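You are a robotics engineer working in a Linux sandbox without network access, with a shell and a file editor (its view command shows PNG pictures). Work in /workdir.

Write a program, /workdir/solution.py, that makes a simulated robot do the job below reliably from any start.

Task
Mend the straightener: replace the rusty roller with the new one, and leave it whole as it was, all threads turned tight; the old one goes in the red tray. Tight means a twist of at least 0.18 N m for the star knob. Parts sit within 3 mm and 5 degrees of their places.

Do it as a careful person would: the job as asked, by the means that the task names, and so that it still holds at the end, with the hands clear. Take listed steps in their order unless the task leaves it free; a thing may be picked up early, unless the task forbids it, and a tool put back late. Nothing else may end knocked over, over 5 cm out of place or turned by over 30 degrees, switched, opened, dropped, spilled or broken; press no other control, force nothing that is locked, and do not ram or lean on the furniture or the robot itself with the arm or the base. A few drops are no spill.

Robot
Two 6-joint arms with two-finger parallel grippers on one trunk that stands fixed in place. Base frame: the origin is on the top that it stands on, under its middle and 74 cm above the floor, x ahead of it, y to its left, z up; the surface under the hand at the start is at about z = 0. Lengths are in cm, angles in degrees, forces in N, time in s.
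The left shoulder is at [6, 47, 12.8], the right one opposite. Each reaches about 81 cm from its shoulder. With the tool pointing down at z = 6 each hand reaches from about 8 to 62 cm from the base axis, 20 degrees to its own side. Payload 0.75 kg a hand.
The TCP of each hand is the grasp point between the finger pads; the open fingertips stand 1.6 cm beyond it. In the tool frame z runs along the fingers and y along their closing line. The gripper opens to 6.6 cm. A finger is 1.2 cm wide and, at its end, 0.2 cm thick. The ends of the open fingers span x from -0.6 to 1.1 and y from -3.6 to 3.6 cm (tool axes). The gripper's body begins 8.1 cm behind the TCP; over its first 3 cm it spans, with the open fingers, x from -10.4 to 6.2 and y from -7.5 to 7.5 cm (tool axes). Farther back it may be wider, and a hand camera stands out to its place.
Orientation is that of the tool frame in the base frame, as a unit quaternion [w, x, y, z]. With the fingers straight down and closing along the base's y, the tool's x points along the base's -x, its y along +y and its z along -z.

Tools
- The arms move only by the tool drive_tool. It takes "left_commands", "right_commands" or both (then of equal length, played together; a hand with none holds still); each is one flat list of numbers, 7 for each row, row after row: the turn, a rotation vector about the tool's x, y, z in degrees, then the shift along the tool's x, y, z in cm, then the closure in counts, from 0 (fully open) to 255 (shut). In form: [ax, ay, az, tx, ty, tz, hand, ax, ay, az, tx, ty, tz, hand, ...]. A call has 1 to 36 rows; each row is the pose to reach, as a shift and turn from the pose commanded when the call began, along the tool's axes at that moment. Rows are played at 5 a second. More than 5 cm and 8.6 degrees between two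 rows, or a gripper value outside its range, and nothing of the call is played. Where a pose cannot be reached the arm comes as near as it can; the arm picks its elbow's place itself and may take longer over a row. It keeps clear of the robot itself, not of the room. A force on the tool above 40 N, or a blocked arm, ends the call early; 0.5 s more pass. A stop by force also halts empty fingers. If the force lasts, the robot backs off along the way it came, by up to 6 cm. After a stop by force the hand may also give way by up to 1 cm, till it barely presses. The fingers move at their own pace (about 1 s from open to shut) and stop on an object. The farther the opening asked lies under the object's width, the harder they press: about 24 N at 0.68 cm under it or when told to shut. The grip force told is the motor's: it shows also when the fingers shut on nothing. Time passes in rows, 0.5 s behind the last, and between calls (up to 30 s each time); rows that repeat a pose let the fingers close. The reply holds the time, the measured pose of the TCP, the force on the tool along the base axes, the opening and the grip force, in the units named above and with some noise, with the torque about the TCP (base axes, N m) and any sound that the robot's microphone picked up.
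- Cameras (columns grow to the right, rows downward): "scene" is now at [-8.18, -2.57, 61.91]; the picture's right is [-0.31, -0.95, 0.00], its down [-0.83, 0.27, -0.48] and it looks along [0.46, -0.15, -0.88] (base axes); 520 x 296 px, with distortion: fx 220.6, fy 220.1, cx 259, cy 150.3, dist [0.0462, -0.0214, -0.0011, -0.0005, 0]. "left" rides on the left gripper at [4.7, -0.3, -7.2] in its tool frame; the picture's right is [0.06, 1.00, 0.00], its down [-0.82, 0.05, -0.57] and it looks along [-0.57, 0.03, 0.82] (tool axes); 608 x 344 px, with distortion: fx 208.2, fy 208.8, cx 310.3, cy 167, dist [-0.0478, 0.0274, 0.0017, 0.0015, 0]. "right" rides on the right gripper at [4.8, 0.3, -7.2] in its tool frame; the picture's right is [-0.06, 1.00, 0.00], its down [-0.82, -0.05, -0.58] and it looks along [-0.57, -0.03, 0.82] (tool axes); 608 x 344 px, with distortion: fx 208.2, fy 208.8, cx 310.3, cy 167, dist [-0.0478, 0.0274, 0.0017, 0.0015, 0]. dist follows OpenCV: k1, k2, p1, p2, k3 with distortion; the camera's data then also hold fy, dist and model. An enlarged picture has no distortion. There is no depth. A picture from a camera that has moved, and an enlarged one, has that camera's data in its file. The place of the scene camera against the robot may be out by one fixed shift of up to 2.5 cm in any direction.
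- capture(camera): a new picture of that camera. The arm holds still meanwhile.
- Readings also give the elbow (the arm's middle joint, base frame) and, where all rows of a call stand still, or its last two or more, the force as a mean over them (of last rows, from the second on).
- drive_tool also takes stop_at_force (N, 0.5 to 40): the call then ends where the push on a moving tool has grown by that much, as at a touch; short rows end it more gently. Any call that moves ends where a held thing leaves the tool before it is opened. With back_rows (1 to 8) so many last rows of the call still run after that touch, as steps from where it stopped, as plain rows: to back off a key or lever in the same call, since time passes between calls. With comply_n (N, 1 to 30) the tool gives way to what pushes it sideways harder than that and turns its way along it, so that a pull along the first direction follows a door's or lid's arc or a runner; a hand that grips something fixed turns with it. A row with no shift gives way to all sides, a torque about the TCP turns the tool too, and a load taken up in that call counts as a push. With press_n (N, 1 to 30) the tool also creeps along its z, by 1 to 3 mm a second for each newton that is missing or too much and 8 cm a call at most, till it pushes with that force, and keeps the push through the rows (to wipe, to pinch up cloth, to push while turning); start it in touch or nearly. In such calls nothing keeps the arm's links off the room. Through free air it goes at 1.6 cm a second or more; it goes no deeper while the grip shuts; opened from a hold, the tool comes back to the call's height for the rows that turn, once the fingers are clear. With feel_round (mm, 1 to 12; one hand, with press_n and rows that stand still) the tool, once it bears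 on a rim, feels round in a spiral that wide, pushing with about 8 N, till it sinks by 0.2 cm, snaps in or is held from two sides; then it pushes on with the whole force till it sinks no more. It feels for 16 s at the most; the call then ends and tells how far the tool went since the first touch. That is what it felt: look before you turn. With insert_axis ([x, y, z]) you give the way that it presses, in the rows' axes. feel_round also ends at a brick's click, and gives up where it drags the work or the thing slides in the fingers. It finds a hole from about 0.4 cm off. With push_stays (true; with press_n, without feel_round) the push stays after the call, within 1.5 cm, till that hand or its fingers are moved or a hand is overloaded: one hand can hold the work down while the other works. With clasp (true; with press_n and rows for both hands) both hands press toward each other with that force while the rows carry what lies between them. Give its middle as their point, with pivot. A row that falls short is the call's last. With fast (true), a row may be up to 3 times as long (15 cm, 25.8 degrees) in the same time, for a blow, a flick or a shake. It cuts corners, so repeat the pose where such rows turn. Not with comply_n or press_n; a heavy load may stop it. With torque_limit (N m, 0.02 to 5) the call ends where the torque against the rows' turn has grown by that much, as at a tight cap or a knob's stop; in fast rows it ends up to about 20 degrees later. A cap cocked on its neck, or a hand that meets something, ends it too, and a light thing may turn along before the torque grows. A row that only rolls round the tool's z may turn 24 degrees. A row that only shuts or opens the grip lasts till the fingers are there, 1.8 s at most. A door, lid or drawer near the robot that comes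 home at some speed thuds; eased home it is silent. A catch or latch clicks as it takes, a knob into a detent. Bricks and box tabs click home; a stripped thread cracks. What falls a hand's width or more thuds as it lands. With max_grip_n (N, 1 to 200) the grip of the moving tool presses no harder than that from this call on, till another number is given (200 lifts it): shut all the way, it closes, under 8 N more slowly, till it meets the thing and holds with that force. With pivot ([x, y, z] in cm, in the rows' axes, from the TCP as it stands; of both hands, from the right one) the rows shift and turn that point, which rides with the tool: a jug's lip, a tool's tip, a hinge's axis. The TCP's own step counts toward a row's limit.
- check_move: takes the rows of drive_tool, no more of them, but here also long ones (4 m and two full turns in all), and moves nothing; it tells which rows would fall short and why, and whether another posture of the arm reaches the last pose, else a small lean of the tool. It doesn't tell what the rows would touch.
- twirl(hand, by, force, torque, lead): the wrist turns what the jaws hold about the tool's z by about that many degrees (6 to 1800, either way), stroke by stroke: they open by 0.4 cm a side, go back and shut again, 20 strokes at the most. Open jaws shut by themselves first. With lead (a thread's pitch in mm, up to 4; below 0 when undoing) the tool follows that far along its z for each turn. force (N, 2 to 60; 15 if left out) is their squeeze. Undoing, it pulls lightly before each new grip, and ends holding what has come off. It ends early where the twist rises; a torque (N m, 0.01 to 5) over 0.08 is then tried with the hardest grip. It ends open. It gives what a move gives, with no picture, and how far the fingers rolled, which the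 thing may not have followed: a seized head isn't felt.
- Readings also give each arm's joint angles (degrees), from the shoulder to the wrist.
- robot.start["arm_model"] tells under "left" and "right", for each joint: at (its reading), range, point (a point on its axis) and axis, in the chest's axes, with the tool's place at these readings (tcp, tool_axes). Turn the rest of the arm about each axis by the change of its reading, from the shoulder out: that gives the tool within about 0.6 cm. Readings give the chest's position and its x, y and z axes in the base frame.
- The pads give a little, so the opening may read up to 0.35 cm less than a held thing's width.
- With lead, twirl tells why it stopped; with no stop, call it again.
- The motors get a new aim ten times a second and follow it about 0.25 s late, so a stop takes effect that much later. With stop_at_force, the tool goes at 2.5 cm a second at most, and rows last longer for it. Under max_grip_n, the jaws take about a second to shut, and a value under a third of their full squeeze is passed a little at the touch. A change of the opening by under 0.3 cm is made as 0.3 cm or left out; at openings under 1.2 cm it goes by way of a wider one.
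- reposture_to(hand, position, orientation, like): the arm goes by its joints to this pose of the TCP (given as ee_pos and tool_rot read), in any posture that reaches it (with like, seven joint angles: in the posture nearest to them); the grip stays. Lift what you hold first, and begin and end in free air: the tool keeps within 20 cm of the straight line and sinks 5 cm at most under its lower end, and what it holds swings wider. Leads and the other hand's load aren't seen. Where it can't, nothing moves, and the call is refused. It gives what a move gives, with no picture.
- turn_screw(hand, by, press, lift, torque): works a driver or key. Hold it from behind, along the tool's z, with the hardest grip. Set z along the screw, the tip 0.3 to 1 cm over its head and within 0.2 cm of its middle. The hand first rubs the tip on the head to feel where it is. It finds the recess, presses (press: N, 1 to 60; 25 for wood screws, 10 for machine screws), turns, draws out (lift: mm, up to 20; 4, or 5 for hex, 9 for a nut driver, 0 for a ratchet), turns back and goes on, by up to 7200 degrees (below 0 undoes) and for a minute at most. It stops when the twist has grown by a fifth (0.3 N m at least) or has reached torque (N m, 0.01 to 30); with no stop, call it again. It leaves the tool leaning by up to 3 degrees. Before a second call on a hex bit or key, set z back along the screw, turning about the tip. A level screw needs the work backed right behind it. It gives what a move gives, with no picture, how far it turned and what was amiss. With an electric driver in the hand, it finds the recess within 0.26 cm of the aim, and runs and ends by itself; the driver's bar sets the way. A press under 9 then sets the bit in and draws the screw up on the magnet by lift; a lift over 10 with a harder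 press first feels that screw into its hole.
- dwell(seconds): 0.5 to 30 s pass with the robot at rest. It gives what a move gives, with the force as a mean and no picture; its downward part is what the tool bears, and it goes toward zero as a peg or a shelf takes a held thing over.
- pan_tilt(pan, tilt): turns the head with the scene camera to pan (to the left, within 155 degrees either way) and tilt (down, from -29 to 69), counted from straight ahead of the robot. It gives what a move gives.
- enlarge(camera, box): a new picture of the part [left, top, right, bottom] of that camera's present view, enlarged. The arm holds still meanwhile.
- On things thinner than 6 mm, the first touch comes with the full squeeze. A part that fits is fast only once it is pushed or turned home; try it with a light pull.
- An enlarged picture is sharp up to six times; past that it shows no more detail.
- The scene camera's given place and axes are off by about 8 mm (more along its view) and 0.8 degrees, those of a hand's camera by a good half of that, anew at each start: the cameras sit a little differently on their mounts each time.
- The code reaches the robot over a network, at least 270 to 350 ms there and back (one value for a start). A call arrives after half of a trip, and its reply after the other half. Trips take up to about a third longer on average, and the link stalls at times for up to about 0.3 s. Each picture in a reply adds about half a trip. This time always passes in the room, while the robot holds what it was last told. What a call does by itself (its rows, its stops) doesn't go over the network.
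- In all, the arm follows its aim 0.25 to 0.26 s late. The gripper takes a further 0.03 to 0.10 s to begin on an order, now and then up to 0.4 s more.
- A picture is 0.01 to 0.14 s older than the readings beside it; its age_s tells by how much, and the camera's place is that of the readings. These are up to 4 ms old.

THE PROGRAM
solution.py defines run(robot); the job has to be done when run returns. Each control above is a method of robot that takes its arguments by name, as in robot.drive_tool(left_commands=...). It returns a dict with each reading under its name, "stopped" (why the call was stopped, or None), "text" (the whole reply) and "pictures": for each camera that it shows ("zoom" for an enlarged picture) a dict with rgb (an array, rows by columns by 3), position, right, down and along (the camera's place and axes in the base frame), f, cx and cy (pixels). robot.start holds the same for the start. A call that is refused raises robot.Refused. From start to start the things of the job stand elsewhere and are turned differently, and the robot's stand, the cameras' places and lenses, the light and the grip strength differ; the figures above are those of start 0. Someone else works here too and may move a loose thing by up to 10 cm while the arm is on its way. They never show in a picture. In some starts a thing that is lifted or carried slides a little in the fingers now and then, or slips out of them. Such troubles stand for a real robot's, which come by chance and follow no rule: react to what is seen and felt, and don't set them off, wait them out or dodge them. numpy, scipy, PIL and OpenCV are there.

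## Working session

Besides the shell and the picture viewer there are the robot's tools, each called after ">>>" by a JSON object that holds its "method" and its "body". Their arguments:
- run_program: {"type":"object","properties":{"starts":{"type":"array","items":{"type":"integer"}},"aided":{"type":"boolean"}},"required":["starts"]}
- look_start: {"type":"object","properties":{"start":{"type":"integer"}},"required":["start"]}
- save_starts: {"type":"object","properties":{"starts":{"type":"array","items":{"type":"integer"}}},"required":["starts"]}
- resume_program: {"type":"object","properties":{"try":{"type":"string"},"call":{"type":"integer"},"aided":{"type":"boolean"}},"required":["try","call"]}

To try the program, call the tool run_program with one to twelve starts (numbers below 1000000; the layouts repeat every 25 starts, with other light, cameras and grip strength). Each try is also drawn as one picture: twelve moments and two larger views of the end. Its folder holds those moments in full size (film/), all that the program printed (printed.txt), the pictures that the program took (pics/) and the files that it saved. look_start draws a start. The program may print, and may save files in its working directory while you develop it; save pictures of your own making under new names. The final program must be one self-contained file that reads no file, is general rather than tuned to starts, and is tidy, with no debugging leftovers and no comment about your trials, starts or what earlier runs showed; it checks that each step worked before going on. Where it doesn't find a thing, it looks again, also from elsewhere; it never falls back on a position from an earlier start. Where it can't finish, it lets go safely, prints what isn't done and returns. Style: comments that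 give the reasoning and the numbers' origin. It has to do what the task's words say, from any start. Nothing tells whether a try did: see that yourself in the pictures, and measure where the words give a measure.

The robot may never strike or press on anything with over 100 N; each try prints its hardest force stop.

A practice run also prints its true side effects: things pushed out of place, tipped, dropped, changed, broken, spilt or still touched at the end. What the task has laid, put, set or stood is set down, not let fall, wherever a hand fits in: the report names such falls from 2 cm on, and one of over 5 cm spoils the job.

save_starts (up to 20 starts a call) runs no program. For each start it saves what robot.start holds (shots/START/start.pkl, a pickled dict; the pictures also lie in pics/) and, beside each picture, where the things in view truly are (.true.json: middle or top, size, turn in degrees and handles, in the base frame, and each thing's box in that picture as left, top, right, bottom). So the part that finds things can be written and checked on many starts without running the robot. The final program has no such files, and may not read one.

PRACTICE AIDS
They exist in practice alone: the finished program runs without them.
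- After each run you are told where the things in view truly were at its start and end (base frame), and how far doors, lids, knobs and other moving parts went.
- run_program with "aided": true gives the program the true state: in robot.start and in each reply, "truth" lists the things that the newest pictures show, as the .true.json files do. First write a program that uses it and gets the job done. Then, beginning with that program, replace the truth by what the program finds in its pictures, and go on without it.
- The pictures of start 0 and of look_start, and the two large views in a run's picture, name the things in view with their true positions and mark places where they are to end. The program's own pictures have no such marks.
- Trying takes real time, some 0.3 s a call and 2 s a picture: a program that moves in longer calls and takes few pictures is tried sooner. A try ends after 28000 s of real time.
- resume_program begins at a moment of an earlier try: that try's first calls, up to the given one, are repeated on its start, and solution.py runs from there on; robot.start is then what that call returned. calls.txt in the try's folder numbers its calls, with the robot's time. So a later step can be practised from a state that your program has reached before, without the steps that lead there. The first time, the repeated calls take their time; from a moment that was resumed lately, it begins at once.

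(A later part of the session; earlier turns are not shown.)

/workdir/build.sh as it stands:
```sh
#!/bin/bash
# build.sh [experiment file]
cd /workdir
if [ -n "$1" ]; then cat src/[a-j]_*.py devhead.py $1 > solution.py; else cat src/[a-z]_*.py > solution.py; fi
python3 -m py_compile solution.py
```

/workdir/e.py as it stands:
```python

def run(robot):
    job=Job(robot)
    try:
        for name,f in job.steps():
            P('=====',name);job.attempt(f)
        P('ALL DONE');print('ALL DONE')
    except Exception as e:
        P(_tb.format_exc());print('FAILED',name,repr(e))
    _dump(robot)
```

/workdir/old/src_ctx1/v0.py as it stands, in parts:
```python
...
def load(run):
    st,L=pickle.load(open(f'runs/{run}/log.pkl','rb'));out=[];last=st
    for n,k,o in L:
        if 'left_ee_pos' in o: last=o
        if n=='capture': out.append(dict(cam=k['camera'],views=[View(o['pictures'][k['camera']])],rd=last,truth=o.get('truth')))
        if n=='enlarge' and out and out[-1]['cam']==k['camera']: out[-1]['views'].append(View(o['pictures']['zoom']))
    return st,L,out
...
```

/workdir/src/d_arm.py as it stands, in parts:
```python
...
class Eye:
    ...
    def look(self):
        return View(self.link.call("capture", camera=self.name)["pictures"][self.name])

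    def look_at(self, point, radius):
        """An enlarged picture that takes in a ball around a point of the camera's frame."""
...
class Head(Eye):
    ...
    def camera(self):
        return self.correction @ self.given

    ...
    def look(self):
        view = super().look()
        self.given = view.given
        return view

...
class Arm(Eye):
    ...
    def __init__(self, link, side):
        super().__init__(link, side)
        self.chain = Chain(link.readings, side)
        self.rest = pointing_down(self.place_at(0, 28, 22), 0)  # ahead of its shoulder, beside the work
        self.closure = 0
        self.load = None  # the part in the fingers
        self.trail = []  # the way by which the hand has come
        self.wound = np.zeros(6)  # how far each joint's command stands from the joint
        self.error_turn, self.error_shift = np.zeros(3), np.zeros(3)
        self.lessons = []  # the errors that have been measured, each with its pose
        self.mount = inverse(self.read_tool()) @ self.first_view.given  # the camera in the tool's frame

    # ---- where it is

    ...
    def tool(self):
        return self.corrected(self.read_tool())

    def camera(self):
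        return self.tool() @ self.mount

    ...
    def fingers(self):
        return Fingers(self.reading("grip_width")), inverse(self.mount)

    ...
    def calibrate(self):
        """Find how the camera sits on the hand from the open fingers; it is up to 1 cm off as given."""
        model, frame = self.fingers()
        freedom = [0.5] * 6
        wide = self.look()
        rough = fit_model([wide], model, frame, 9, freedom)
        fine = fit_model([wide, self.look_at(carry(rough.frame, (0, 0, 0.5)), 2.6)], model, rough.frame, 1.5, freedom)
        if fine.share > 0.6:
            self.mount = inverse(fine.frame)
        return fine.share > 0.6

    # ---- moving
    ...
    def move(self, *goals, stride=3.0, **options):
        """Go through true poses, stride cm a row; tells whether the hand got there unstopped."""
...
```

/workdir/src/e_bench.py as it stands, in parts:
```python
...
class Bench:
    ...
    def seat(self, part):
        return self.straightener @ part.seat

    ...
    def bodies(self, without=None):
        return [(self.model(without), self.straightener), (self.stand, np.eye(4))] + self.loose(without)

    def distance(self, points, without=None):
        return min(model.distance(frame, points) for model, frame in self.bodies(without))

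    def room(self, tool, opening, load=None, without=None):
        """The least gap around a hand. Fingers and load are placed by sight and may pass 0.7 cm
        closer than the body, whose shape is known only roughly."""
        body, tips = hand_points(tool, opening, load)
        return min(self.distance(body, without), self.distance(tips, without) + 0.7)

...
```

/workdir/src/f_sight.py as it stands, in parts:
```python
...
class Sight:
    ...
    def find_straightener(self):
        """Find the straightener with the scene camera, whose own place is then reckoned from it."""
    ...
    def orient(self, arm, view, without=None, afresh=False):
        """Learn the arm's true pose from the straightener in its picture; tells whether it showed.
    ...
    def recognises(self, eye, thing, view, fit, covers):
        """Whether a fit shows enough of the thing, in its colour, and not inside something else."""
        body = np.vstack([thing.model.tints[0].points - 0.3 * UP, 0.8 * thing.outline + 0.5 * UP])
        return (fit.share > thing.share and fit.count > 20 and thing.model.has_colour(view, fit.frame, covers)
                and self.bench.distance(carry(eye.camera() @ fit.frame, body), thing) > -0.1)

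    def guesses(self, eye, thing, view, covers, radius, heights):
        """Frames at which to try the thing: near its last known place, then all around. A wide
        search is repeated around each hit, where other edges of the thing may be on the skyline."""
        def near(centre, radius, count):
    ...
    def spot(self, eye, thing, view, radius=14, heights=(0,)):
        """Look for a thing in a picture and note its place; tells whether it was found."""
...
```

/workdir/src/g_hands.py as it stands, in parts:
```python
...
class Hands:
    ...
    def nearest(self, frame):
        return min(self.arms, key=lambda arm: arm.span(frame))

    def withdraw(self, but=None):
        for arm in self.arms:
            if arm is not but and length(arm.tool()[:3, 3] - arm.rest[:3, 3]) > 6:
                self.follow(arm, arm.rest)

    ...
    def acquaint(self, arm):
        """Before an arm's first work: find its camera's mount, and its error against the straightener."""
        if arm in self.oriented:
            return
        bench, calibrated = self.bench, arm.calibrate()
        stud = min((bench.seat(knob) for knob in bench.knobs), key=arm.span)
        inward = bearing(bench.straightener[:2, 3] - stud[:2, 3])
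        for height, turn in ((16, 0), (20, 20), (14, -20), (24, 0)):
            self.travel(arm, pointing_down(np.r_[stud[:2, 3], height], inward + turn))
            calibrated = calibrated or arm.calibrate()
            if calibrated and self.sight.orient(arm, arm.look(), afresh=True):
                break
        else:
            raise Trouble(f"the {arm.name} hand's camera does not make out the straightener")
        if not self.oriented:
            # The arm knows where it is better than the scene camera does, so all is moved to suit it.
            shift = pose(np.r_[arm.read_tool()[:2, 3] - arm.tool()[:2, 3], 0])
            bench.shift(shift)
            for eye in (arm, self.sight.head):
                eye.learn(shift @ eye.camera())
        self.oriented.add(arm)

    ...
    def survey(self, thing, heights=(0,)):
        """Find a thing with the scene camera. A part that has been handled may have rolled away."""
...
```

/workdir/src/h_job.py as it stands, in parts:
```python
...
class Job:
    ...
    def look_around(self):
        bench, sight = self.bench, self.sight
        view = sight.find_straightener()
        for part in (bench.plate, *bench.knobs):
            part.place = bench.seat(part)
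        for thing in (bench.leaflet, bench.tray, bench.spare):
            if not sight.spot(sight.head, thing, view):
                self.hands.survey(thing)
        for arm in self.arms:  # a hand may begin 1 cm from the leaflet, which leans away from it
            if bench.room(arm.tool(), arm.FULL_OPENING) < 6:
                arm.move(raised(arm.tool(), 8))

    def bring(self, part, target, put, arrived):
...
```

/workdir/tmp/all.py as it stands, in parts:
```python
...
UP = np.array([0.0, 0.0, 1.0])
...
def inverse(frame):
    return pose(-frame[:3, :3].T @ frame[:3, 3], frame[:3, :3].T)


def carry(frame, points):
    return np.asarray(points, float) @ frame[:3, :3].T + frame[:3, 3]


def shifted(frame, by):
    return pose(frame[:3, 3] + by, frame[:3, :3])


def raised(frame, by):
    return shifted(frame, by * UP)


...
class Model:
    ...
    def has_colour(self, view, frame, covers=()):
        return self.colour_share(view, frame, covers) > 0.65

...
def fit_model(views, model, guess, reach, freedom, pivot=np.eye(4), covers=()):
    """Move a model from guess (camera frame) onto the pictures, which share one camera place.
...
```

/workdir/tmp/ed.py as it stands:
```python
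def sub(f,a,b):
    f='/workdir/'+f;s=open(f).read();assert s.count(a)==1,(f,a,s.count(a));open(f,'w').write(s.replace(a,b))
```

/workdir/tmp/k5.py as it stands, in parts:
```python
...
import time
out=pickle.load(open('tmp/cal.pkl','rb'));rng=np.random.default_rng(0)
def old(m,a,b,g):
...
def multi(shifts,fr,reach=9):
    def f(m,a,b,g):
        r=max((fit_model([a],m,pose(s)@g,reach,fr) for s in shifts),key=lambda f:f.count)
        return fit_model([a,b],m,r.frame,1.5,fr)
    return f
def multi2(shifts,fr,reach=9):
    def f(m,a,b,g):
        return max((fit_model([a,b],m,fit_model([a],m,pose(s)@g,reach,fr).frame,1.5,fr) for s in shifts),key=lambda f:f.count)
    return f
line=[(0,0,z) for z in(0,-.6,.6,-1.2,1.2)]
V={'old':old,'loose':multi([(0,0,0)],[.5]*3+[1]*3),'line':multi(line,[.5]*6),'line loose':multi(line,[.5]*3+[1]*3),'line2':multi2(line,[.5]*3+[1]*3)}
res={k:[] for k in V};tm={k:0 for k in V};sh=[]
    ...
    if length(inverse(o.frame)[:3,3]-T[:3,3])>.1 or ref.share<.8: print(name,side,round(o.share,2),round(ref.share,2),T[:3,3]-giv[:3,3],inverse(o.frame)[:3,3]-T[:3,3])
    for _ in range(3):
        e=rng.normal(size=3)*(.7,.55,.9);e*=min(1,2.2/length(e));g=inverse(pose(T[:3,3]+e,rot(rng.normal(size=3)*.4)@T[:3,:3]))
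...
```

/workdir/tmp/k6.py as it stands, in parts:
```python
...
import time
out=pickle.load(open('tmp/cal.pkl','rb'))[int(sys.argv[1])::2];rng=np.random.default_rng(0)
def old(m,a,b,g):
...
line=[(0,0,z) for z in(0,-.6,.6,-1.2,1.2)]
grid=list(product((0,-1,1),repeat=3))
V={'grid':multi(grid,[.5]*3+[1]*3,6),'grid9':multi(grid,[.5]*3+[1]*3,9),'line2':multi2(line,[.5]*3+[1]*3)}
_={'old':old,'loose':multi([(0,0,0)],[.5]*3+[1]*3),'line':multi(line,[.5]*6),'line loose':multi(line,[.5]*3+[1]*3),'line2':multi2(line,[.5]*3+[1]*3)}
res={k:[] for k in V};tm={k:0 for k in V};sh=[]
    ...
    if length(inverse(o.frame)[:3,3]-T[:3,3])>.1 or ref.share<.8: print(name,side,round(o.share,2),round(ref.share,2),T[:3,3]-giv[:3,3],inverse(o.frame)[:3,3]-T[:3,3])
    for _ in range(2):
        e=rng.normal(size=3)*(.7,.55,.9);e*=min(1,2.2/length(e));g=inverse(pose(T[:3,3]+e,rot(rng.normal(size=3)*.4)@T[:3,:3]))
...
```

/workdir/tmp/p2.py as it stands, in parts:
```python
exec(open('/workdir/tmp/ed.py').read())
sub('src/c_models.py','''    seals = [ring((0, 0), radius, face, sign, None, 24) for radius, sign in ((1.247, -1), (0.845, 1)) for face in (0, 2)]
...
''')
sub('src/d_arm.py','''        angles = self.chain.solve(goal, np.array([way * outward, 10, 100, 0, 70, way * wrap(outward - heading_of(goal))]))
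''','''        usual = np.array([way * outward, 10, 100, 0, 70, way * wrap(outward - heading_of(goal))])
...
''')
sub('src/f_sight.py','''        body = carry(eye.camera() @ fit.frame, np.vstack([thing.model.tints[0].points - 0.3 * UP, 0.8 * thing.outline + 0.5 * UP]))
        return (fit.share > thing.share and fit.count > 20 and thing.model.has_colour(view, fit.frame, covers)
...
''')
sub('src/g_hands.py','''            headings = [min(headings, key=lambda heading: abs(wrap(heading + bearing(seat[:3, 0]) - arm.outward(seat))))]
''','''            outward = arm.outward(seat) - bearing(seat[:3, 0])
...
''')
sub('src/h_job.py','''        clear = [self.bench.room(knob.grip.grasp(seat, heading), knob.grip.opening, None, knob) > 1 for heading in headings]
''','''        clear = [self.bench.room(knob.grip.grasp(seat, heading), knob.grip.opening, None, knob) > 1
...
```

```bash
cd /workdir && export OMP_NUM_THREADS=1 OPENBLAS_NUM_THREADS=1 && python3 - <<'E'
s=open('tmp/k5.py').read()
s=s.replace("V={'old':old,","grid=list(product((0,-1,1),repeat=3))\nV={'grid':multi(grid,[.5]*3+[1]*3,6),'grid9':multi(grid,[.5]*3+[1]*3,9),'line2':multi2(line,[.5]*3+[1]*3)}\n_={'old':old,").replace("range(3):","range(2):")
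s=s.replace("out=pickle.load(open('tmp/cal.pkl','rb'))","out=pickle.load(open('tmp/cal.pkl','rb'))[int(sys.argv[1])::2]")
open('tmp/k6.py','w').write(s)
E
(timeout 560 python3 tmp/k6.py 0 > tmp/k6a.txt & timeout 560 python3 tmp/k6.py 1 > tmp/k6b.txt; wait); cat tmp/k6a.txt tmp/k6b.txt
```

```text
010_start4 left 0.77 0.79 [0.08 0.25 0.32] [-0.  0. -0.]
013_start41 left 0.72 0.73 [ 0.17 -0.39 -0.46] [-0.    0.01 -0.  ]
grid 90 bad 2 t 0.69 bad shares [0.67 0.59] err [0.16 0.73] good low [0.78 0.78 0.79 0.8  0.8  0.8 ]
grid9 90 bad 1 t 0.78 bad shares [0.62] err [0.62] good low [0.78 0.8  0.8  0.8  0.8  0.81]
line2 90 bad 10 t 0.3 bad shares [0.64 0.45 0.36 0.35 0.31 0.3  0.3  0.27] err [0.56 0.69 2.78 0.96 3.06 2.27 2.52 1.08] good low [0.78 0.8  0.81 0.81 0.82 0.82]
013_start37 right 0.57 0.94 [ 0.9   0.24 -0.89] [-0.14 -0.2   0.37]
015_start66 left 0.7 0.72 [ 0.73 -0.5   0.11] [ 0. -0. -0.]
grid 88 bad 0 t 0.69 bad shares [] err [] good low [0.71 0.73 0.78 0.8  0.81 0.81]
grid9 88 bad 0 t 0.78 bad shares [] err [] good low [0.71 0.72 0.78 0.79 0.8  0.8 ]
line2 88 bad 12 t 0.29 bad shares [0.65 0.41 0.39 0.35 0.33 0.31 0.29 0.23] err [0.62 1.31 2.8  2.67 1.55 1.96 1.89 1.84] good low [0.71 0.81 0.82 0.82 0.82 0.83]
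```

```bash
cd /workdir && cat > tmp/p3.py <<'E'
exec(open('/workdir/tmp/ed.py').read())
sub('src/d_arm.py','''        """Find how the camera sits on the hand from the open fingers; it is up to 1 cm off as given."""
        model, frame = self.fingers()
        freedom = [0.5] * 6
        wide = self.look()
        rough = fit_model([wide], model, frame, 9, freedom)
        fine = fit_model([wide, self.look_at(carry(rough.frame, (0, 0, 0.5)), 2.6)], model, rough.frame, 1.5, freedom)
        if fine.share > 0.6:
            self.mount = inverse(fine.frame)
        return fine.share > 0.6
''','''        """Find from the open fingers how the camera sits on the hand, and keep the best fit so far.

        As given it may be over 1.5 cm off, and a fit finds its way from about 0.7 cm, so fits are
        begun all around. A false one matches up to 0.65 of the fingers' edges, a true one over 0.7.
        """
        model, frame = self.fingers()
        freedom = [0.5, 0.5, 0.5, 1, 1, 1]
        wide = self.look()
        rough = max((fit_model([wide], model, shifted(frame, by), 9, freedom) for by in product((0, -1, 1), repeat=3)),
                    key=lambda fit: fit.count)
        fine = fit_model([wide, self.look_at(carry(rough.frame, (0, 0, 0.5)), 2.6)], model, rough.frame, 1.5, freedom)
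        if fine.share > max(0.68, self.mount_share):
            self.mount, self.mount_share = inverse(fine.frame), fine.share
        return self.mount_share > 0
''')
sub('src/d_arm.py','''  # the camera in the tool's frame
''','''  # the camera in the tool's frame
        self.mount_share = 0.0  # the share of the fingers' edges that bore that out
''')
sub('src/g_hands.py','''        """Before an arm's first work: find its camera's mount, and its error against the straightener."""
        if arm in self.oriented:
            return
        bench, calibrated = self.bench, arm.calibrate()
''','''        """Before an arm's first work: find its camera's mount, with two backgrounds behind the
        fingers, and its error against the straightener."""
        if arm in self.oriented:
            return
        bench = self.bench
        arm.calibrate()
''')
sub('src/g_hands.py','''            calibrated = calibrated or arm.calibrate()
            if calibrated and self.sight.orient(arm, arm.look(), afresh=True):
''','''            if arm.calibrate() and self.sight.orient(arm, arm.look(), afresh=True):
''')
sub('src/f_sight.py','''        """Whether a fit shows enough of the thing, in its colour, and not inside something else."""
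        body = np.vstack([thing.model.tints[0].points - 0.3 * UP, 0.8 * thing.outline + 0.5 * UP])
        return (fit.share > thing.share and fit.count > 20 and thing.model.has_colour(view, fit.frame, covers)
                and self.bench.distance(carry(eye.camera() @ fit.frame, body), thing) > -0.1)
''','''        """Whether a fit shows enough of the thing, in its colour, and not inside something else.
        The robot's stand is left out of that: its place comes from the readings, not from sight."""
        body = carry(eye.camera() @ fit.frame,
                     np.vstack([thing.model.tints[0].points - 0.3 * UP, 0.8 * thing.outline + 0.5 * UP]))
        return (fit.share > thing.share and fit.count > 20 and thing.model.has_colour(view, fit.frame, covers)
                and all(model.distance(frame, body) > -0.1
                        for model, frame in self.bench.bodies(thing) if model is not self.bench.stand))
''')
sub('src/h_job.py','''        bench, sight = self.bench, self.sight
        view = sight.find_straightener()
        for part in (bench.plate, *bench.knobs):
            part.place = bench.seat(part)
        for thing in (bench.leaflet, bench.tray, bench.spare):
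            if not sight.spot(sight.head, thing, view):
                self.hands.survey(thing)
        for arm in self.arms:  # a hand may begin 1 cm from the leaflet, which leans away from it
            if bench.room(arm.tool(), arm.FULL_OPENING) < 6:
                arm.move(raised(arm.tool(), 8))
''','''        """Find what is in the arms' way, let an arm put the scene camera right, and find the rest."""
        bench, sight, hands = self.bench, self.sight, self.hands
        view = sight.find_straightener()
        for part in (bench.plate, *bench.knobs):
            part.place = bench.seat(part)
        if not sight.spot(sight.head, bench.leaflet, view):
            hands.survey(bench.leaflet)
        for arm in self.arms:  # a hand may begin 1 cm from the leaflet, which leans away from it
            if bench.room(arm.tool(), arm.FULL_OPENING) < 6:
                arm.move(raised(arm.tool(), 8))
        hands.acquaint(hands.nearest(bench.straightener))
        hands.withdraw()
        for thing in (bench.tray, bench.spare):
            if not sight.spot(sight.head, thing, sight.head.look()):
                hands.survey(thing)
''')
E
python3 tmp/p3.py && grep -n "def learn" -A3 src/d_arm.py | head -12; sed -n '/def acquaint/,/self.oriented.add/p' src/g_hands.py; ./build.sh e.py
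```

```text
48:    def learn(self, camera):
49-        self.correction = camera @ inverse(self.given)
50-
51-    def turn(self, pan, tilt):
--
161:    def learn(self, camera):
162-        """Take in the true place of the camera, just measured."""
163-        true, read = camera @ inverse(self.mount), self.read_tool()
164-        swing = rot_z(self.outward(read))
    def acquaint(self, arm):
        """Before an arm's first work: find its camera's mount, with two backgrounds behind the
        fingers, and its error against the straightener."""
        if arm in self.oriented:
            return
        bench = self.bench
        arm.calibrate()
        stud = min((bench.seat(knob) for knob in bench.knobs), key=arm.span)
        inward = bearing(bench.straightener[:2, 3] - stud[:2, 3])
        for height, turn in ((16, 0), (20, 20), (14, -20), (24, 0)):
            self.travel(arm, pointing_down(np.r_[stud[:2, 3], height], inward + turn))
            if arm.calibrate() and self.sight.orient(arm, arm.look(), afresh=True):
                break
        else:
            raise Trouble(f"the {arm.name} hand's camera does not make out the straightener")
        if not self.oriented:
            # The arm knows where it is better than the scene camera does, so all is moved to suit it.
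            shift = pose(np.r_[arm.read_tool()[:2, 3] - arm.tool()[:2, 3], 0])
            bench.shift(shift)
            for eye in (arm, self.sight.head):
                eye.learn(shift @ eye.camera())
        self.oriented.add(arm)
```

>>> {"method": "run_program", "body": {"starts": [104,105], "aided": true}}

```text
start 104: the program ran to its end; ended at 933 s after 492 calls; force stops 0; side effects: none; picture: runs/021_start104/film.png
truly, at the start (base frame, cm): roller middle [12.1, -2.8, 3.4], turned -90.0 degrees; new roller middle [2.5, -22.4, 1.0], turned 139.0 degrees; roller middle [12.1, -17.2, 3.4], turned -90.0 degrees; bridge plate middle [14.1, -10.0, 6.8], turned -90.0 degrees; star knob middle [15.9, 2.5, 7.1], turned -90.0 degrees; star knob middle [15.9, -22.5, 7.1], turned -90.0 degrees; rusty roller middle [12.1, -10.0, 3.4], turned -90.0 degrees; red tray top [15.0, 21.0, 0.4], turned -90.0 degrees; red tray middle [15.0, 21.0, 1.8], turned -90.0 degrees; leaflet middle [43.1, -3.2, 13.3], turned -90.0 degrees
truly, at the end (base frame, cm): roller middle [12.1, -2.8, 3.4], turned -90.0 degrees; new roller middle [12.1, -10.0, 3.4], turned 76.0 degrees; roller middle [12.1, -17.2, 3.4], turned -90.0 degrees; bridge plate middle [14.1, -10.0, 6.8], turned -90.0 degrees; star knob middle [15.9, 2.5, 7.1], turned -27.0 degrees; star knob middle [15.9, -22.5, 7.1], turned -34.0 degrees; rusty roller middle [15.4, 21.2, 1.4], turned -1.0 degrees; red tray top [15.0, 20.9, 0.4], turned -90.0 degrees; red tray middle [15.0, 20.9, 1.8], turned -90.0 degrees
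Trying again: the new roller slipped out of the fingers.
ALL DONE

start 105: the program ran to its end; ended at 948 s after 480 calls; force stops 0; side effects: none; picture: runs/021_start105/film.png
truly, at the start (base frame, cm): roller middle [12.1, -2.8, 3.4], turned -90.0 degrees; roller middle [15.9, -6.4, 3.4], turned -90.0 degrees; new roller middle [8.4, -34.4, 1.0], turned 116.0 degrees; roller middle [15.9, -13.6, 3.4], turned -90.0 degrees; roller middle [12.1, -17.2, 3.4], turned -90.0 degrees; bridge plate middle [14.1, -10.0, 6.8], turned -90.0 degrees; star knob middle [15.9, 2.5, 7.1], turned -90.0 degrees; star knob middle [15.9, -22.5, 7.1], turned -90.0 degrees; rusty roller middle [12.1, -10.0, 3.4], turned -90.0 degrees; red tray top [15.0, 21.0, 0.4], turned -90.0 degrees; red tray middle [15.0, 21.0, 1.8], turned -90.0 degrees
truly, at the end (base frame, cm): roller middle [12.1, -2.8, 3.4], turned -90.0 degrees; roller middle [15.9, -6.4, 3.4], turned -90.0 degrees; new roller middle [12.1, -10.0, 3.4], turned 116.0 degrees; roller middle [15.9, -13.6, 3.4], turned -90.0 degrees; roller middle [12.1, -17.2, 3.4], turned -90.0 degrees; bridge plate middle [14.1, -10.0, 6.8], turned -90.0 degrees; star knob middle [15.9, 2.5, 7.1], turned 109.0 degrees; star knob middle [15.9, -22.5, 7.1], turned -47.0 degrees; rusty roller middle [15.5, 21.3, 1.4], turned 0.0 degrees; red tray top [15.0, 20.8, 0.4], turned -90.0 degrees; red tray middle [15.0, 20.8, 1.8], turned -90.0 degrees
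ALL DONE
```

```bash
cd /workdir && ls runs | tail -8 && grep -n -i 'stop\|force' runs/019_start106/calls.txt | head; grep -h 'calibrate\|^\[.*spot scene' runs/021_start10[45]/trace.txt | cut -c1-200; grep -n -A14 '!!' runs/021_start104/trace.txt | grep -v 'torque grew' | head -24 | cut -c1-220
```

```text
019_start106
019_start107
019_start108
019_start109
019_start110
019_start111
021_start104
021_start105
[3 1s] spot scene leaflet True [42.08 -6.31 -0.  ] r[ 0.    0.   -0.38] rel [28.92  7.03 -0.  ] r[ 0.    0.   -0.16] true [([43.1, -3.2, 13.3], -90.0, 0)]
[5 1s] calibrate right True
[8 12s] calibrate right True
[11 20s] spot scene red tray True [15.39 20.31 -0.01] r[ 0.    0.   -0.57] rel [ 1.32 31.18 -0.01] r[ 0.    0.   -0.35] true [([15.0, 21.0, 0.4], -90.0, None)]
[13 20s] spot scene new roller True [  2.33 -23.38  -0.04] r[ 0.01  0.01 -0.  ] rel [-11.57 -12.56  -0.04] r[0.01 0.01 0.22] true [([2.5, -22.4, 1.0], 139.0, 0)]
[15 20s] calibrate left True
[18 34s] calibrate left True
[488 929s] spot scene red tray True [16.01 20.25 -0.43] r[ 0.02  0.01 -0.61] rel [ 1.95 31.12 -0.43] r[ 0.02  0.01 -0.4 ] true [([15.0, 20.9, 0.4], -90.0, None)]
[492 931s] spot scene rusty roller True [15.36 20.4   0.3 ] r[-0.01  0.04 -0.  ] rel [ 1.3  31.27  0.3 ] r[-0.01  0.04  0.22] true [([15.4, 21.2, 1.4], -1.0, 0)]
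[3 2s] spot scene leaflet True [41.76 -3.43 -0.04] r[ 0.01 -0.01 -2.2 ] rel [28.3   9.39 -0.04] r[ 0.01 -0.01 -1.91] true []
[5 2s] calibrate right True
[8 12s] calibrate right True
[11 20s] spot scene red tray True [15.25 21.76 -0.01] r[-0.    0.   -0.62] rel [ 1.09 31.13 -0.01] r[-0.    0.   -0.32] true [([15.0, 21.0, 0.4], -90.0, None)]
[13 20s] spot scene new roller True [  8.19 -33.9   -0.03] r[-0.    0.04  0.  ] rel [ -5.69 -24.57  -0.03] r[-0.    0.04  0.3 ] true [([8.4, -34.4, 1.0], 116.0, 0)]
[15 20s] calibrate left True
[18 34s] calibrate left True
[476 944s] spot scene red tray True [15.23 21.61 -0.39] r[-0.02  0.04 -0.38] rel [ 1.07 30.98 -0.39] r[-0.02  0.04 -0.09] true [([15.0, 20.8, 0.4], -90.0, None)]
[480 946s] spot scene rusty roller True [15.45 21.9   0.44] r[-0.03  0.07  0.  ] rel [ 1.28 31.27  0.44] r[-0.03  0.07  0.3 ] true [([15.5, 21.3, 1.4], 0.0, 0)]
162:[232 454s]  !! stopped in row 5 (right hand): the held thing left the tool; the commanded pose is now the measured one ['stopped in row 5 (right hand): the held thing left the tool; the commanded pose is now the meas
163-[235 458s] orient right True turn[-1.96 -2.33  3.7 ] shift[0.29 0.32 0.33]
164-[236 458s] spot right new roller True [  5.1  -18.79   0.22] r[-0.3  -0.08 -0.  ] rel [-8.82 -7.96  0.22] r[-0.3  -0.08  0.22] true [([5.3, -17.9, 1.0], 136.0, 0)]
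165-[237 463s] follow right miss[ 0.12  0.16  0.16 -0.09 -0.04 -0.04] [  4.93 -18.6    7.21] h-210.2 lean[ 0.16 -0.12] F[0.9 3.6 1.7] M[-0.13  0.04 -0.11] w5.41
166-[238 463s] orient right True turn[-2.16 -2.52  4.64] shift[0.41 0.67 0.16]
167-[239 463s] spot right new roller True [  5.17 -18.73   0.07] r[-0.01  0.12 -0.  ] rel [-8.75 -7.9   0.07] r[-0.02  0.12  0.22] true [([5.3, -17.9, 1.0], 136.0, 0)]
168-[250 478s] settle miss[-0.11  0.16 -0.05 -0.02  0.02  0.03] [  4.93 -18.6    1.99] h-210.0 lean[0.16 0.11] F[0.4 1.  3.2] M[-0.07  0.03 -0.04] w5.41
169-[251 480s] clasp new roller [  4.89 -18.71   1.88] h-209.8 lean[ 0.2  -0.25] F[0.9 2.3 4.8] M[ 0.03 -0.01  0.05] w3.84
170-[253 481s] inspect new roller True held [ 0.36 -0.    1.8 ] axis[0.07 0.24] yaw-29.8 rel [-8.73 -8.01  1.55] r[-0.23 -0.21  0.33] true [([5.2, -18.0, 2.5], 136.0, 0)]
171-[254 488s] follow right miss[-0.16 -0.34  0.34 -0.01 -0.05 -0.02] [ 12.07 -10.45   9.37] h89.6 lean[-0.58  0.09] F[-1.3 -7.4 -2.1] M[-0.02  0.04  0.1 ] w3.84
172-[256 488s] inspect new roller True held [ 0.35 -0.    1.8 ] axis[0.15 0.27] yaw-29.8 rel [-1.9   0.06  7.56] r[  0.05   0.41 -60.34] true [([12.1, -10.0, 8.6], 75.0, 0)]
173-[256 488s] orient right True turn[-2.39 -2.6   4.07] shift[0.2  0.44 0.1 ]
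174-[267 502s] settle miss[-0.    0.01 -0.07 -0.14  0.02  0.04] [ 12.2  -10.52   8.11] h89.8 lean[-0.26 -0.14] F[0.3 0.8 0.3] M[ 0.02 -0.04 -0.13] w3.84
175-[268 504s]   touch True miss[ 0.05  0.4   0.02 -0.02  0.02  0.02] [ 12.08 -10.53   7.28] h89.7 lean[ 0.13 -0.2 ] F[2.2 0.7 1.5] M[-0.07  0.06  0.06] w3.84
176-[269 506s]    touch True miss[ 0.22  0.58 -0.06 -0.1   0.01 -0.06] [ 12.16 -10.51   4.26] h89.8 lean[ 0.31 -0.36] F[1.6 0.  6.8] M[-0.08  0.05 -0.03] w3.84
--
265-[396 736s] roll -300 True [ 15.92 -23.35   8.3 ] h-13.1 lean[0.21 0.13] F[0.5 1.3 0.6] M[-0.23  0.13 -0.28] w3.31
266-[398 740s]  roll 230 False [ 15.91 -23.37   8.29] h-143.0 lean[ 0.13 -0.05] F[-1.7 -2.1 -0.2] M[ 0.08 -0.04 -0.09] w4.51
267-[400 743s]  settle miss[ 0.04 -0.12 -0.64  0.03  0.03 -0.01] [ 15.77 -23.41   8.38] h-141.9 lean[-0.12 -0.04] F[-0.8 -0.7 -3.5] M[-0.04 -0.03 -0.08] w4.51
268-[401 744s]  clasp first star knob [ 15.77 -23.39   8.41] h-141.7 lean[-0.11 -0.05] F[ 1.3  0.7 -1.3] M[-0.25  0.09 -0.05] w3.4
269-[402 745s]  roll -3 False [ 15.77 -23.39   8.41] h-143.8 lean[ 0.01 -0.05] F[ 2.6 -0.7 -0.4] M[0.14 0.16 0.26] w3.4
270-[403 746s]  roll -3 False [ 15.76 -23.39   8.41] h-146.2 lean[-0.02  0.01] F[ 1.2 -0.6 -2.3] M[-0.25  0.01  0.41] w3.4
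271-[404 747s]  roll -3 False [ 15.76 -23.38   8.41] h-149.3 lean[-0.02 -0.02] F[ 2.8 -0.8 -0.9] M[-0.23  0.    0.43] w3.4
272-[406 750s] tighten True undone 216.0 friction 0.13
```

View /workdir/runs/019_start106/film.png

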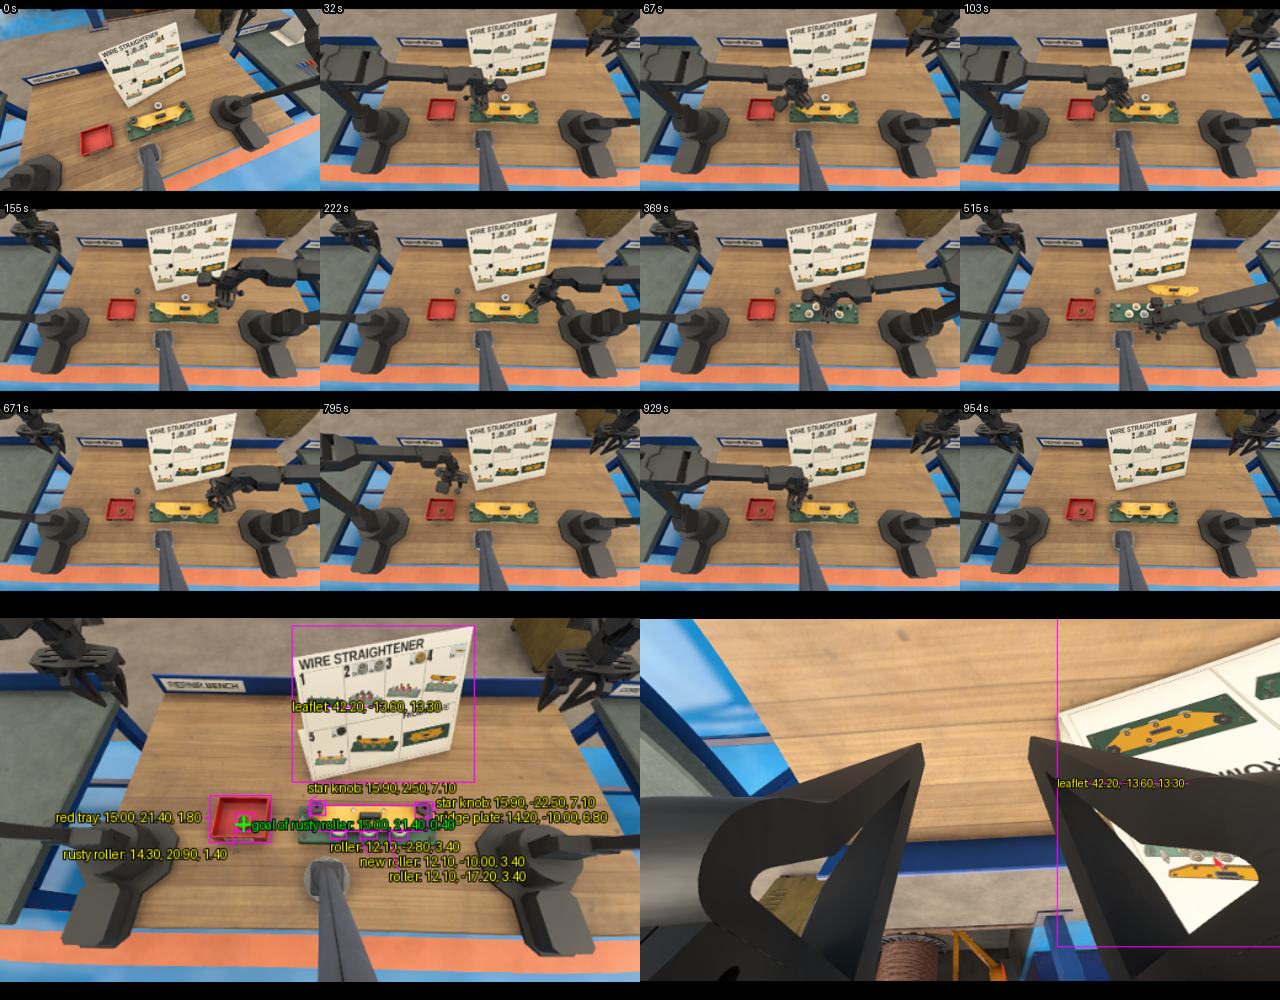

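>>> {"method": "run_program", "body": {"starts": [106], "aided": true}}

```text
start 106: the program ran to its end; ended at 931 s after 475 calls; force stops 0; side effects: none; picture: runs/022_start106/film.png
truly, at the start (base frame, cm): roller middle [12.1, -2.8, 3.4], turned -90.0 degrees; new roller middle [22.4, -11.8, 1.0], turned -37.0 degrees; roller middle [12.1, -17.2, 3.4], turned -90.0 degrees; bridge plate middle [14.1, -10.0, 6.8], turned -90.0 degrees; star knob middle [15.9, 2.5, 7.1], turned -90.0 degrees; star knob middle [15.9, -22.5, 7.1], turned -90.0 degrees; rusty roller middle [12.1, -10.0, 3.4], turned -90.0 degrees; red tray top [15.0, 21.0, 0.4], turned -90.0 degrees; leaflet middle [42.1, -13.7, 13.3], turned -74.0 degrees; red tray middle [15.0, 21.0, 1.8], turned -90.0 degrees
truly, at the end (base frame, cm): roller middle [12.1, -2.8, 3.4], turned -90.0 degrees; new roller middle [12.1, -10.0, 3.4], turned 51.0 degrees; roller middle [12.1, -17.2, 3.4], turned -90.0 degrees; bridge plate middle [14.1, -10.0, 6.8], turned -90.0 degrees; star knob middle [15.9, 2.5, 7.1], turned -88.0 degrees; star knob middle [15.9, -22.5, 7.1], turned -13.0 degrees; rusty roller middle [16.1, 21.3, 1.4], turned -1.0 degrees; red tray top [15.0, 21.4, 0.4], turned -90.0 degrees; red tray middle [15.0, 21.4, 1.8], turned -90.0 degrees; leaflet middle [42.1, -13.7, 13.3], turned -74.0 degrees
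ALL DONE
```

```bash
cd /workdir && export OMP_NUM_THREADS=1 OPENBLAS_NUM_THREADS=1 && ls runs/019_start106/pics/*.png | xargs -n1 basename | sed 's/.png//' | tr '\n' ' '; echo; awk '{printf "%s:%s%s ", $1,$2,substr($4,1,1)}' runs/019_start106/calls.txt | cut -c1200-3000
```

```text
000_left 000_right 000_scene 002_scene 003_zoom 004_zoom 005_left 006_zoom 011_left 013_left 014_zoom 074_zoom 084_left 085_zoom 087_right 088_zoom 092_right 095_right 096_zoom 151_zoom 160_right 161_zoom 164_right 170_right 175_right 177_right 178_zoom 180_zoom 181_zoom 182_zoom 183_zoom 184_zoom 185_zoom 187_zoom 188_zoom 190_right 192_right 193_zoom 205_zoom 214_right 215_zoom 220_left 221_zoom 229_zoom 231_left 234_left 240_left 241_zoom 244_right 245_zoom 254_zoom 256_right 257_zoom 270_zoom 274_right 275_zoom 277_right 278_zoom 285_zoom 287_right 288_zoom 293_zoom 297_right 298_zoom 301_right 302_zoom 308_right 310_right 326_right 330_right 332_right 335_right 336_zoom 337_zoom 338_zoom 339_zoom 340_zoom 341_zoom 342_zoom 344_right 345_zoom 347_right 348_zoom 349_zoom 364_zoom 366_right 367_zoom 418_right 419_zoom 424_left 425_zoom 431_zoom 433_left 434_zoom 491_left 492_zoom 495_scene 496_zoom 498_scene 499_zoom 500_zoom 
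125:270.1d 126:271.7d 127:274.0d 128:274.6c 129:275.2e 130:279.5d 131:279.9c 132:284.0d 133:285.1d 134:286.3d 135:287.8d 136:289.9d 137:290.3c 138:304.3d 139:305.8d 140:308.2d 141:308.6c 142:319.4d 143:319.8c 144:331.5e 145:333.2e 146:334.8e 147:340.5e 148:342.4e 149:343.9e 150:349.5e 151:351.2e 152:352.8e 153:357.3d 154:357.6c 155:360.8d 156:361.1c 157:361.9e 158:365.4d 159:366.5d 160:367.6d 161:368.8d 162:369.9d 163:371.0d 164:372.1d 165:373.2d 166:374.5d 167:376.8d 168:377.2e 169:383.2d 170:385.0d 171:386.3d 172:387.6d 173:388.8d 174:390.1d 175:392.3d 176:392.7c 177:393.5e 178:401.1d 179:416.7d 180:418.2d 181:418.6c 182:419.3e 183:422.9d 184:424.0d 185:425.1d 186:426.1d 187:427.2d 188:428.5d 189:431.4d 190:431.8e 191:436.5d 192:436.9c 193:438.7d 194:439.1c 195:441.6d 196:443.3d 197:444.4d 198:445.8d 199:448.1d 200:448.5c 201:449.2e 202:453.9d 203:458.7d 204:459.0c 205:459.7e 206:463.3d 207:464.4d 208:465.5d 209:466.7d 210:467.9d 211:470.0d 212:471.6d 213:472.0e 214:479.8d 215:480.1c 216:480.7e 217:482.5d 218:483.8d 219:485.0d 220:486.1d 221:487.3d 222:488.5d 223:489.6d 224:490.8d 225:492.6d 226:494.9d 227:496.4d 228:496.8e 229:498.2d 230:499.5d 231:501.8d 232:502.2c 233:502.8e 234:508.4d 235:508.8c 236:509.5e 237:513.0d 238:514.1d 239:515.2d 240:516.7d 241:518.5d 242:518.9e 243:525.0d 244:525.4c 245:526.0e 246:528.0d 247:529.7d 248:531.4d 249:532.6d 250:533.0e 251:534.5d 252:535.8d 253:538.1d 254:538.5c 255:539.3e 256:542.5d 257:543.0c 258:550.8e 259:554.4d 260:555.5d 261:556.5d 262:558.0d 263:559.8d 264:560.1c 265:564.3d 266:564.6c 267:566.5d 268:567.6d 269:568.7d 270:569.8d 271:571.0d 272:572.1d 273:573.2d 274:574.3d 275:575.4d 276:576.5d 277:577.7d 278:579.4d 279:580.9d 280:582.2d 281:582.6c 282:584.0d 283:585.2d 284:587.5d 285:588.0c 286:599.4d 287:599.8c 288:603.
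```

```bash
cd /workdir && ./build.sh && awk 'length>120{print FILENAME":"FNR": "length}' solution.py; cp solution.py old/final_B.py; tail -22 solution.py
```

```text
                ("screw on the second knob", lambda: self.fasten(second)),
                ("see that the rusty roller is still in the tray", self.check_tray)]


def run(robot):
    job = Job(robot)
    steps = job.steps()
    for done, (_, step) in enumerate(steps):
        try:
            job.attempt(step)
        except (Trouble, Mishap) as reason:
            print(f"Stopped: {reason}. Not done: {'; '.join(name for name, _ in steps[done:])}.")
            break
    else:
        print("The straightener is mended, and the rusty roller lies in the red tray.")
    for arm in job.arms:
        try:
            if arm.load or arm.closure == 255 or arm.tool()[2, 3] < 9:
                job.hands.recover(arm)
            job.hands.follow(arm, arm.rest)
        except (Trouble, Mishap) as reason:
            print(f"The {arm.name} hand is not back at rest: {reason}.")
```

>>> {"method": "run_program", "body": {"starts": [112,113,114,115,116,117]}}

```text
start 112: the program ran to its end; ended at 893 s after 468 calls; force stops 0; side effects: none; picture: runs/023_start112/film.png
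truly, at the start (base frame, cm): roller middle [12.1, 2.2, 3.4], turned -90.0 degrees; new roller middle [22.7, -5.8, 1.0], turned -111.0 degrees; roller middle [12.1, -12.2, 3.4], turned -90.0 degrees; bridge plate middle [14.1, -5.0, 6.8], turned -90.0 degrees; star knob middle [15.9, 7.5, 7.1], turned -90.0 degrees; star knob middle [15.9, -17.5, 7.1], turned -90.0 degrees; rusty roller middle [12.1, -5.0, 3.4], turned -90.0 degrees; red tray top [15.0, 26.0, 0.4], turned -90.0 degrees; leaflet middle [41.6, -8.1, 13.3], turned -100.0 degrees; red tray middle [15.0, 26.0, 1.8], turned -90.0 degrees
truly, at the end (base frame, cm): roller middle [12.1, 2.2, 3.4], turned -90.0 degrees; brass collar middle [12.1, 2.2, 4.9], turned -90.0 degrees; new roller middle [12.1, -5.0, 3.4], turned 74.0 degrees; roller middle [12.1, -12.2, 3.4], turned -90.0 degrees; bridge plate middle [14.1, -5.0, 6.8], turned -90.0 degrees; star knob middle [15.9, 7.5, 7.1], turned -3.0 degrees; star knob middle [15.9, -17.5, 7.1], turned -24.0 degrees; rusty roller middle [15.2, 25.8, 1.4], turned -30.0 degrees; red tray top [15.0, 26.0, 0.4], turned -90.0 degrees; red tray middle [15.0, 26.0, 1.8], turned -90.0 degrees; leaflet middle [41.6, -8.1, 13.3], turned -100.0 degrees
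The straightener is mended, and the rusty roller lies in the red tray.

start 113: the program ran to its end; ended at 985 s after 495 calls; force stops 0; side effects: none; picture: runs/023_start113/film.png
truly, at the start (base frame, cm): roller middle [12.1, 2.2, 3.4], turned -90.0 degrees; new roller middle [1.0, -14.9, 1.0], turned 154.0 degrees; roller middle [12.1, -12.2, 3.4], turned -90.0 degrees; bridge plate middle [14.1, -5.0, 6.8], turned -90.0 degrees; star knob middle [15.9, 7.5, 7.1], turned -90.0 degrees; star knob middle [15.9, -17.5, 7.1], turned -90.0 degrees; rusty roller middle [12.1, -5.0, 3.4], turned -90.0 degrees; red tray top [15.0, 26.0, 0.4], turned -90.0 degrees; leaflet middle [39.2, -4.8, 13.3], turned -93.0 degrees; red tray middle [15.0, 26.0, 1.8], turned -90.0 degrees
truly, at the end (base frame, cm): roller middle [12.1, 2.2, 3.4], turned -90.0 degrees; roller middle [15.9, -1.4, 3.4], turned -90.0 degrees; new roller middle [12.1, -5.0, 3.4], turned 96.0 degrees; roller middle [15.9, -8.6, 3.4], turned -90.0 degrees; roller middle [12.1, -12.2, 3.4], turned -90.0 degrees; bridge plate middle [14.1, -5.0, 6.8], turned -90.0 degrees; star knob middle [15.9, 7.5, 7.1], turned -113.0 degrees; star knob middle [15.9, -17.5, 7.1], turned 0.0 degrees; rusty roller middle [15.1, 26.6, 1.4], turned 3.0 degrees; red tray top [15.0, 25.9, 0.4], turned -90.0 degrees; red tray middle [15.0, 25.9, 1.8], turned -90.0 degrees; leaflet middle [39.2, -4.8, 13.3], turned -93.0 degrees
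Trying again: the rusty roller slipped out of the fingers.
Trying again: the collar slipped out of the fingers.
The straightener is mended, and the rusty roller lies in the red tray.

start 114: the program ran to its end; ended at 876 s after 444 calls; force stops 0; side effects: none; picture: runs/023_start114/film.png
truly, at the start (base frame, cm): roller middle [12.1, -2.8, 3.4], turned -90.0 degrees; new roller middle [-1.4, -13.8, 1.0], turned 25.0 degrees; roller middle [12.1, -17.2, 3.4], turned -90.0 degrees; bridge plate middle [14.1, -10.0, 6.8], turned -90.0 degrees; star knob middle [15.9, 2.5, 7.1], turned -90.0 degrees; star knob middle [15.9, -22.5, 7.1], turned -90.0 degrees; rusty roller middle [12.1, -10.0, 3.4], turned -90.0 degrees; red tray top [15.0, 21.0, 0.4], turned -90.0 degrees; red tray middle [15.0, 21.0, 1.8], turned -90.0 degrees
truly, at the end (base frame, cm): roller middle [12.1, -2.8, 3.4], turned -90.0 degrees; new roller middle [12.1, -10.0, 3.4], turned -65.0 degrees; roller middle [12.1, -17.2, 3.4], turned -90.0 degrees; bridge plate middle [14.1, -10.0, 6.8], turned -90.0 degrees; star knob middle [15.9, 2.5, 7.1], turned -31.0 degrees; star knob middle [15.9, -22.5, 7.1], turned -28.0 degrees; rusty roller middle [15.6, 21.0, 1.4], turned 0.0 degrees; red tray top [15.1, 20.9, 0.4], turned -90.0 degrees; red tray middle [15.1, 20.9, 1.8], turned -90.0 degrees; leaflet middle [44.0, -7.7, 13.3], turned -96.0 degrees
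The straightener is mended, and the rusty roller lies in the red tray.

start 115: the program ran to its end; ended at 903 s after 466 calls; force stops 0; side effects: none; picture: runs/023_start115/film.png
truly, at the start (base frame, cm): roller middle [12.1, -2.8, 3.4], turned -90.0 degrees; new roller middle [23.4, -24.3, 1.0], turned 174.0 degrees; roller middle [12.1, -17.2, 3.4], turned -90.0 degrees; bridge plate middle [14.1, -10.0, 6.8], turned -90.0 degrees; star knob middle [15.9, 2.5, 7.1], turned -90.0 degrees; star knob middle [15.9, -22.5, 7.1], turned -90.0 degrees; rusty roller middle [12.1, -10.0, 3.4], turned -90.0 degrees; red tray top [15.0, 21.0, 0.4], turned -90.0 degrees; red tray middle [15.0, 21.0, 1.8], turned -90.0 degrees
truly, at the end (base frame, cm): roller middle [12.1, -2.8, 3.4], turned -90.0 degrees; new roller middle [12.1, -10.0, 3.4], turned 83.0 degrees; roller middle [12.1, -17.2, 3.4], turned -90.0 degrees; bridge plate middle [14.1, -10.0, 6.8], turned -90.0 degrees; star knob middle [15.9, 2.5, 7.1], turned -112.0 degrees; star knob middle [15.9, -22.5, 7.1], turned -21.0 degrees; rusty roller middle [15.2, 21.1, 1.4], turned 0.0 degrees; red tray top [15.1, 20.8, 0.4], turned -90.0 degrees; red tray middle [15.1, 20.8, 1.8], turned -90.0 degrees
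The straightener is mended, and the rusty roller lies in the red tray.

start 116: the program ran to its end; ended at 980 s after 506 calls; force stops 0; side effects: none; picture: runs/023_start116/film.png
truly, at the start (base frame, cm): roller middle [12.1, -2.8, 3.4], turned -90.0 degrees; new roller middle [1.8, -12.2, 1.0], turned 80.0 degrees; roller middle [12.1, -17.2, 3.4], turned -90.0 degrees; bridge plate middle [14.1, -10.0, 6.8], turned -90.0 degrees; star knob middle [15.9, 2.5, 7.1], turned -90.0 degrees; star knob middle [15.9, -22.5, 7.1], turned -90.0 degrees; rusty roller middle [12.1, -10.0, 3.4], turned -90.0 degrees; red tray top [15.0, 21.0, 0.4], turned -90.0 degrees; leaflet middle [37.2, -2.9, 13.3], turned -92.0 degrees; red tray middle [15.0, 21.0, 1.8], turned -90.0 degrees
truly, at the end (base frame, cm): roller middle [12.1, -2.8, 3.4], turned -90.0 degrees; new roller middle [12.1, -10.0, 3.4], turned 110.0 degrees; roller middle [12.1, -17.2, 3.4], turned -90.0 degrees; bridge plate middle [14.0, -10.0, 6.8], turned -90.0 degrees; star knob middle [15.9, 2.5, 7.1], turned -22.0 degrees; star knob middle [15.9, -22.5, 7.1], turned -21.0 degrees; rusty roller middle [14.5, 20.3, 1.4], turned 0.0 degrees; red tray top [15.1, 20.9, 0.4], turned -90.0 degrees; red tray middle [15.1, 20.9, 1.8], turned -90.0 degrees
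The straightener is mended, and the rusty roller lies in the red tray.

start 117: the program ran to its end; ended at 954 s after 479 calls; force stops 0; side effects: none; picture: runs/023_start117/film.png
truly, at the start (base frame, cm): roller middle [12.1, -2.8, 3.4], turned -90.0 degrees; new roller middle [21.6, -28.4, 1.0], turned -57.0 degrees; roller middle [12.1, -17.2, 3.4], turned -90.0 degrees; bridge plate middle [14.1, -10.0, 6.8], turned -90.0 degrees; star knob middle [15.9, 2.5, 7.1], turned -90.0 degrees; star knob middle [15.9, -22.5, 7.1], turned -90.0 degrees; rusty roller middle [12.1, -10.0, 3.4], turned -90.0 degrees; red tray top [15.0, 21.0, 0.4], turned -90.0 degrees; red tray middle [15.0, 21.0, 1.8], turned -90.0 degrees
truly, at the end (base frame, cm): roller middle [12.1, -2.8, 3.4], turned -90.0 degrees; new roller middle [12.1, -10.0, 3.4], turned -105.0 degrees; roller middle [12.1, -17.2, 3.4], turned -90.0 degrees; bridge plate middle [14.1, -10.0, 6.8], turned -90.0 degrees; star knob middle [15.9, 2.5, 7.1], turned -157.0 degrees; star knob middle [15.9, -22.5, 7.1], turned 35.0 degrees; rusty roller middle [15.9, 21.2, 1.4], turned -7.0 degrees; red tray top [15.0, 20.9, 0.4], turned -90.0 degrees; red tray middle [15.0, 20.9, 1.8], turned -90.0 degrees
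The straightener is mended, and the rusty roller lies in the red tray.
```

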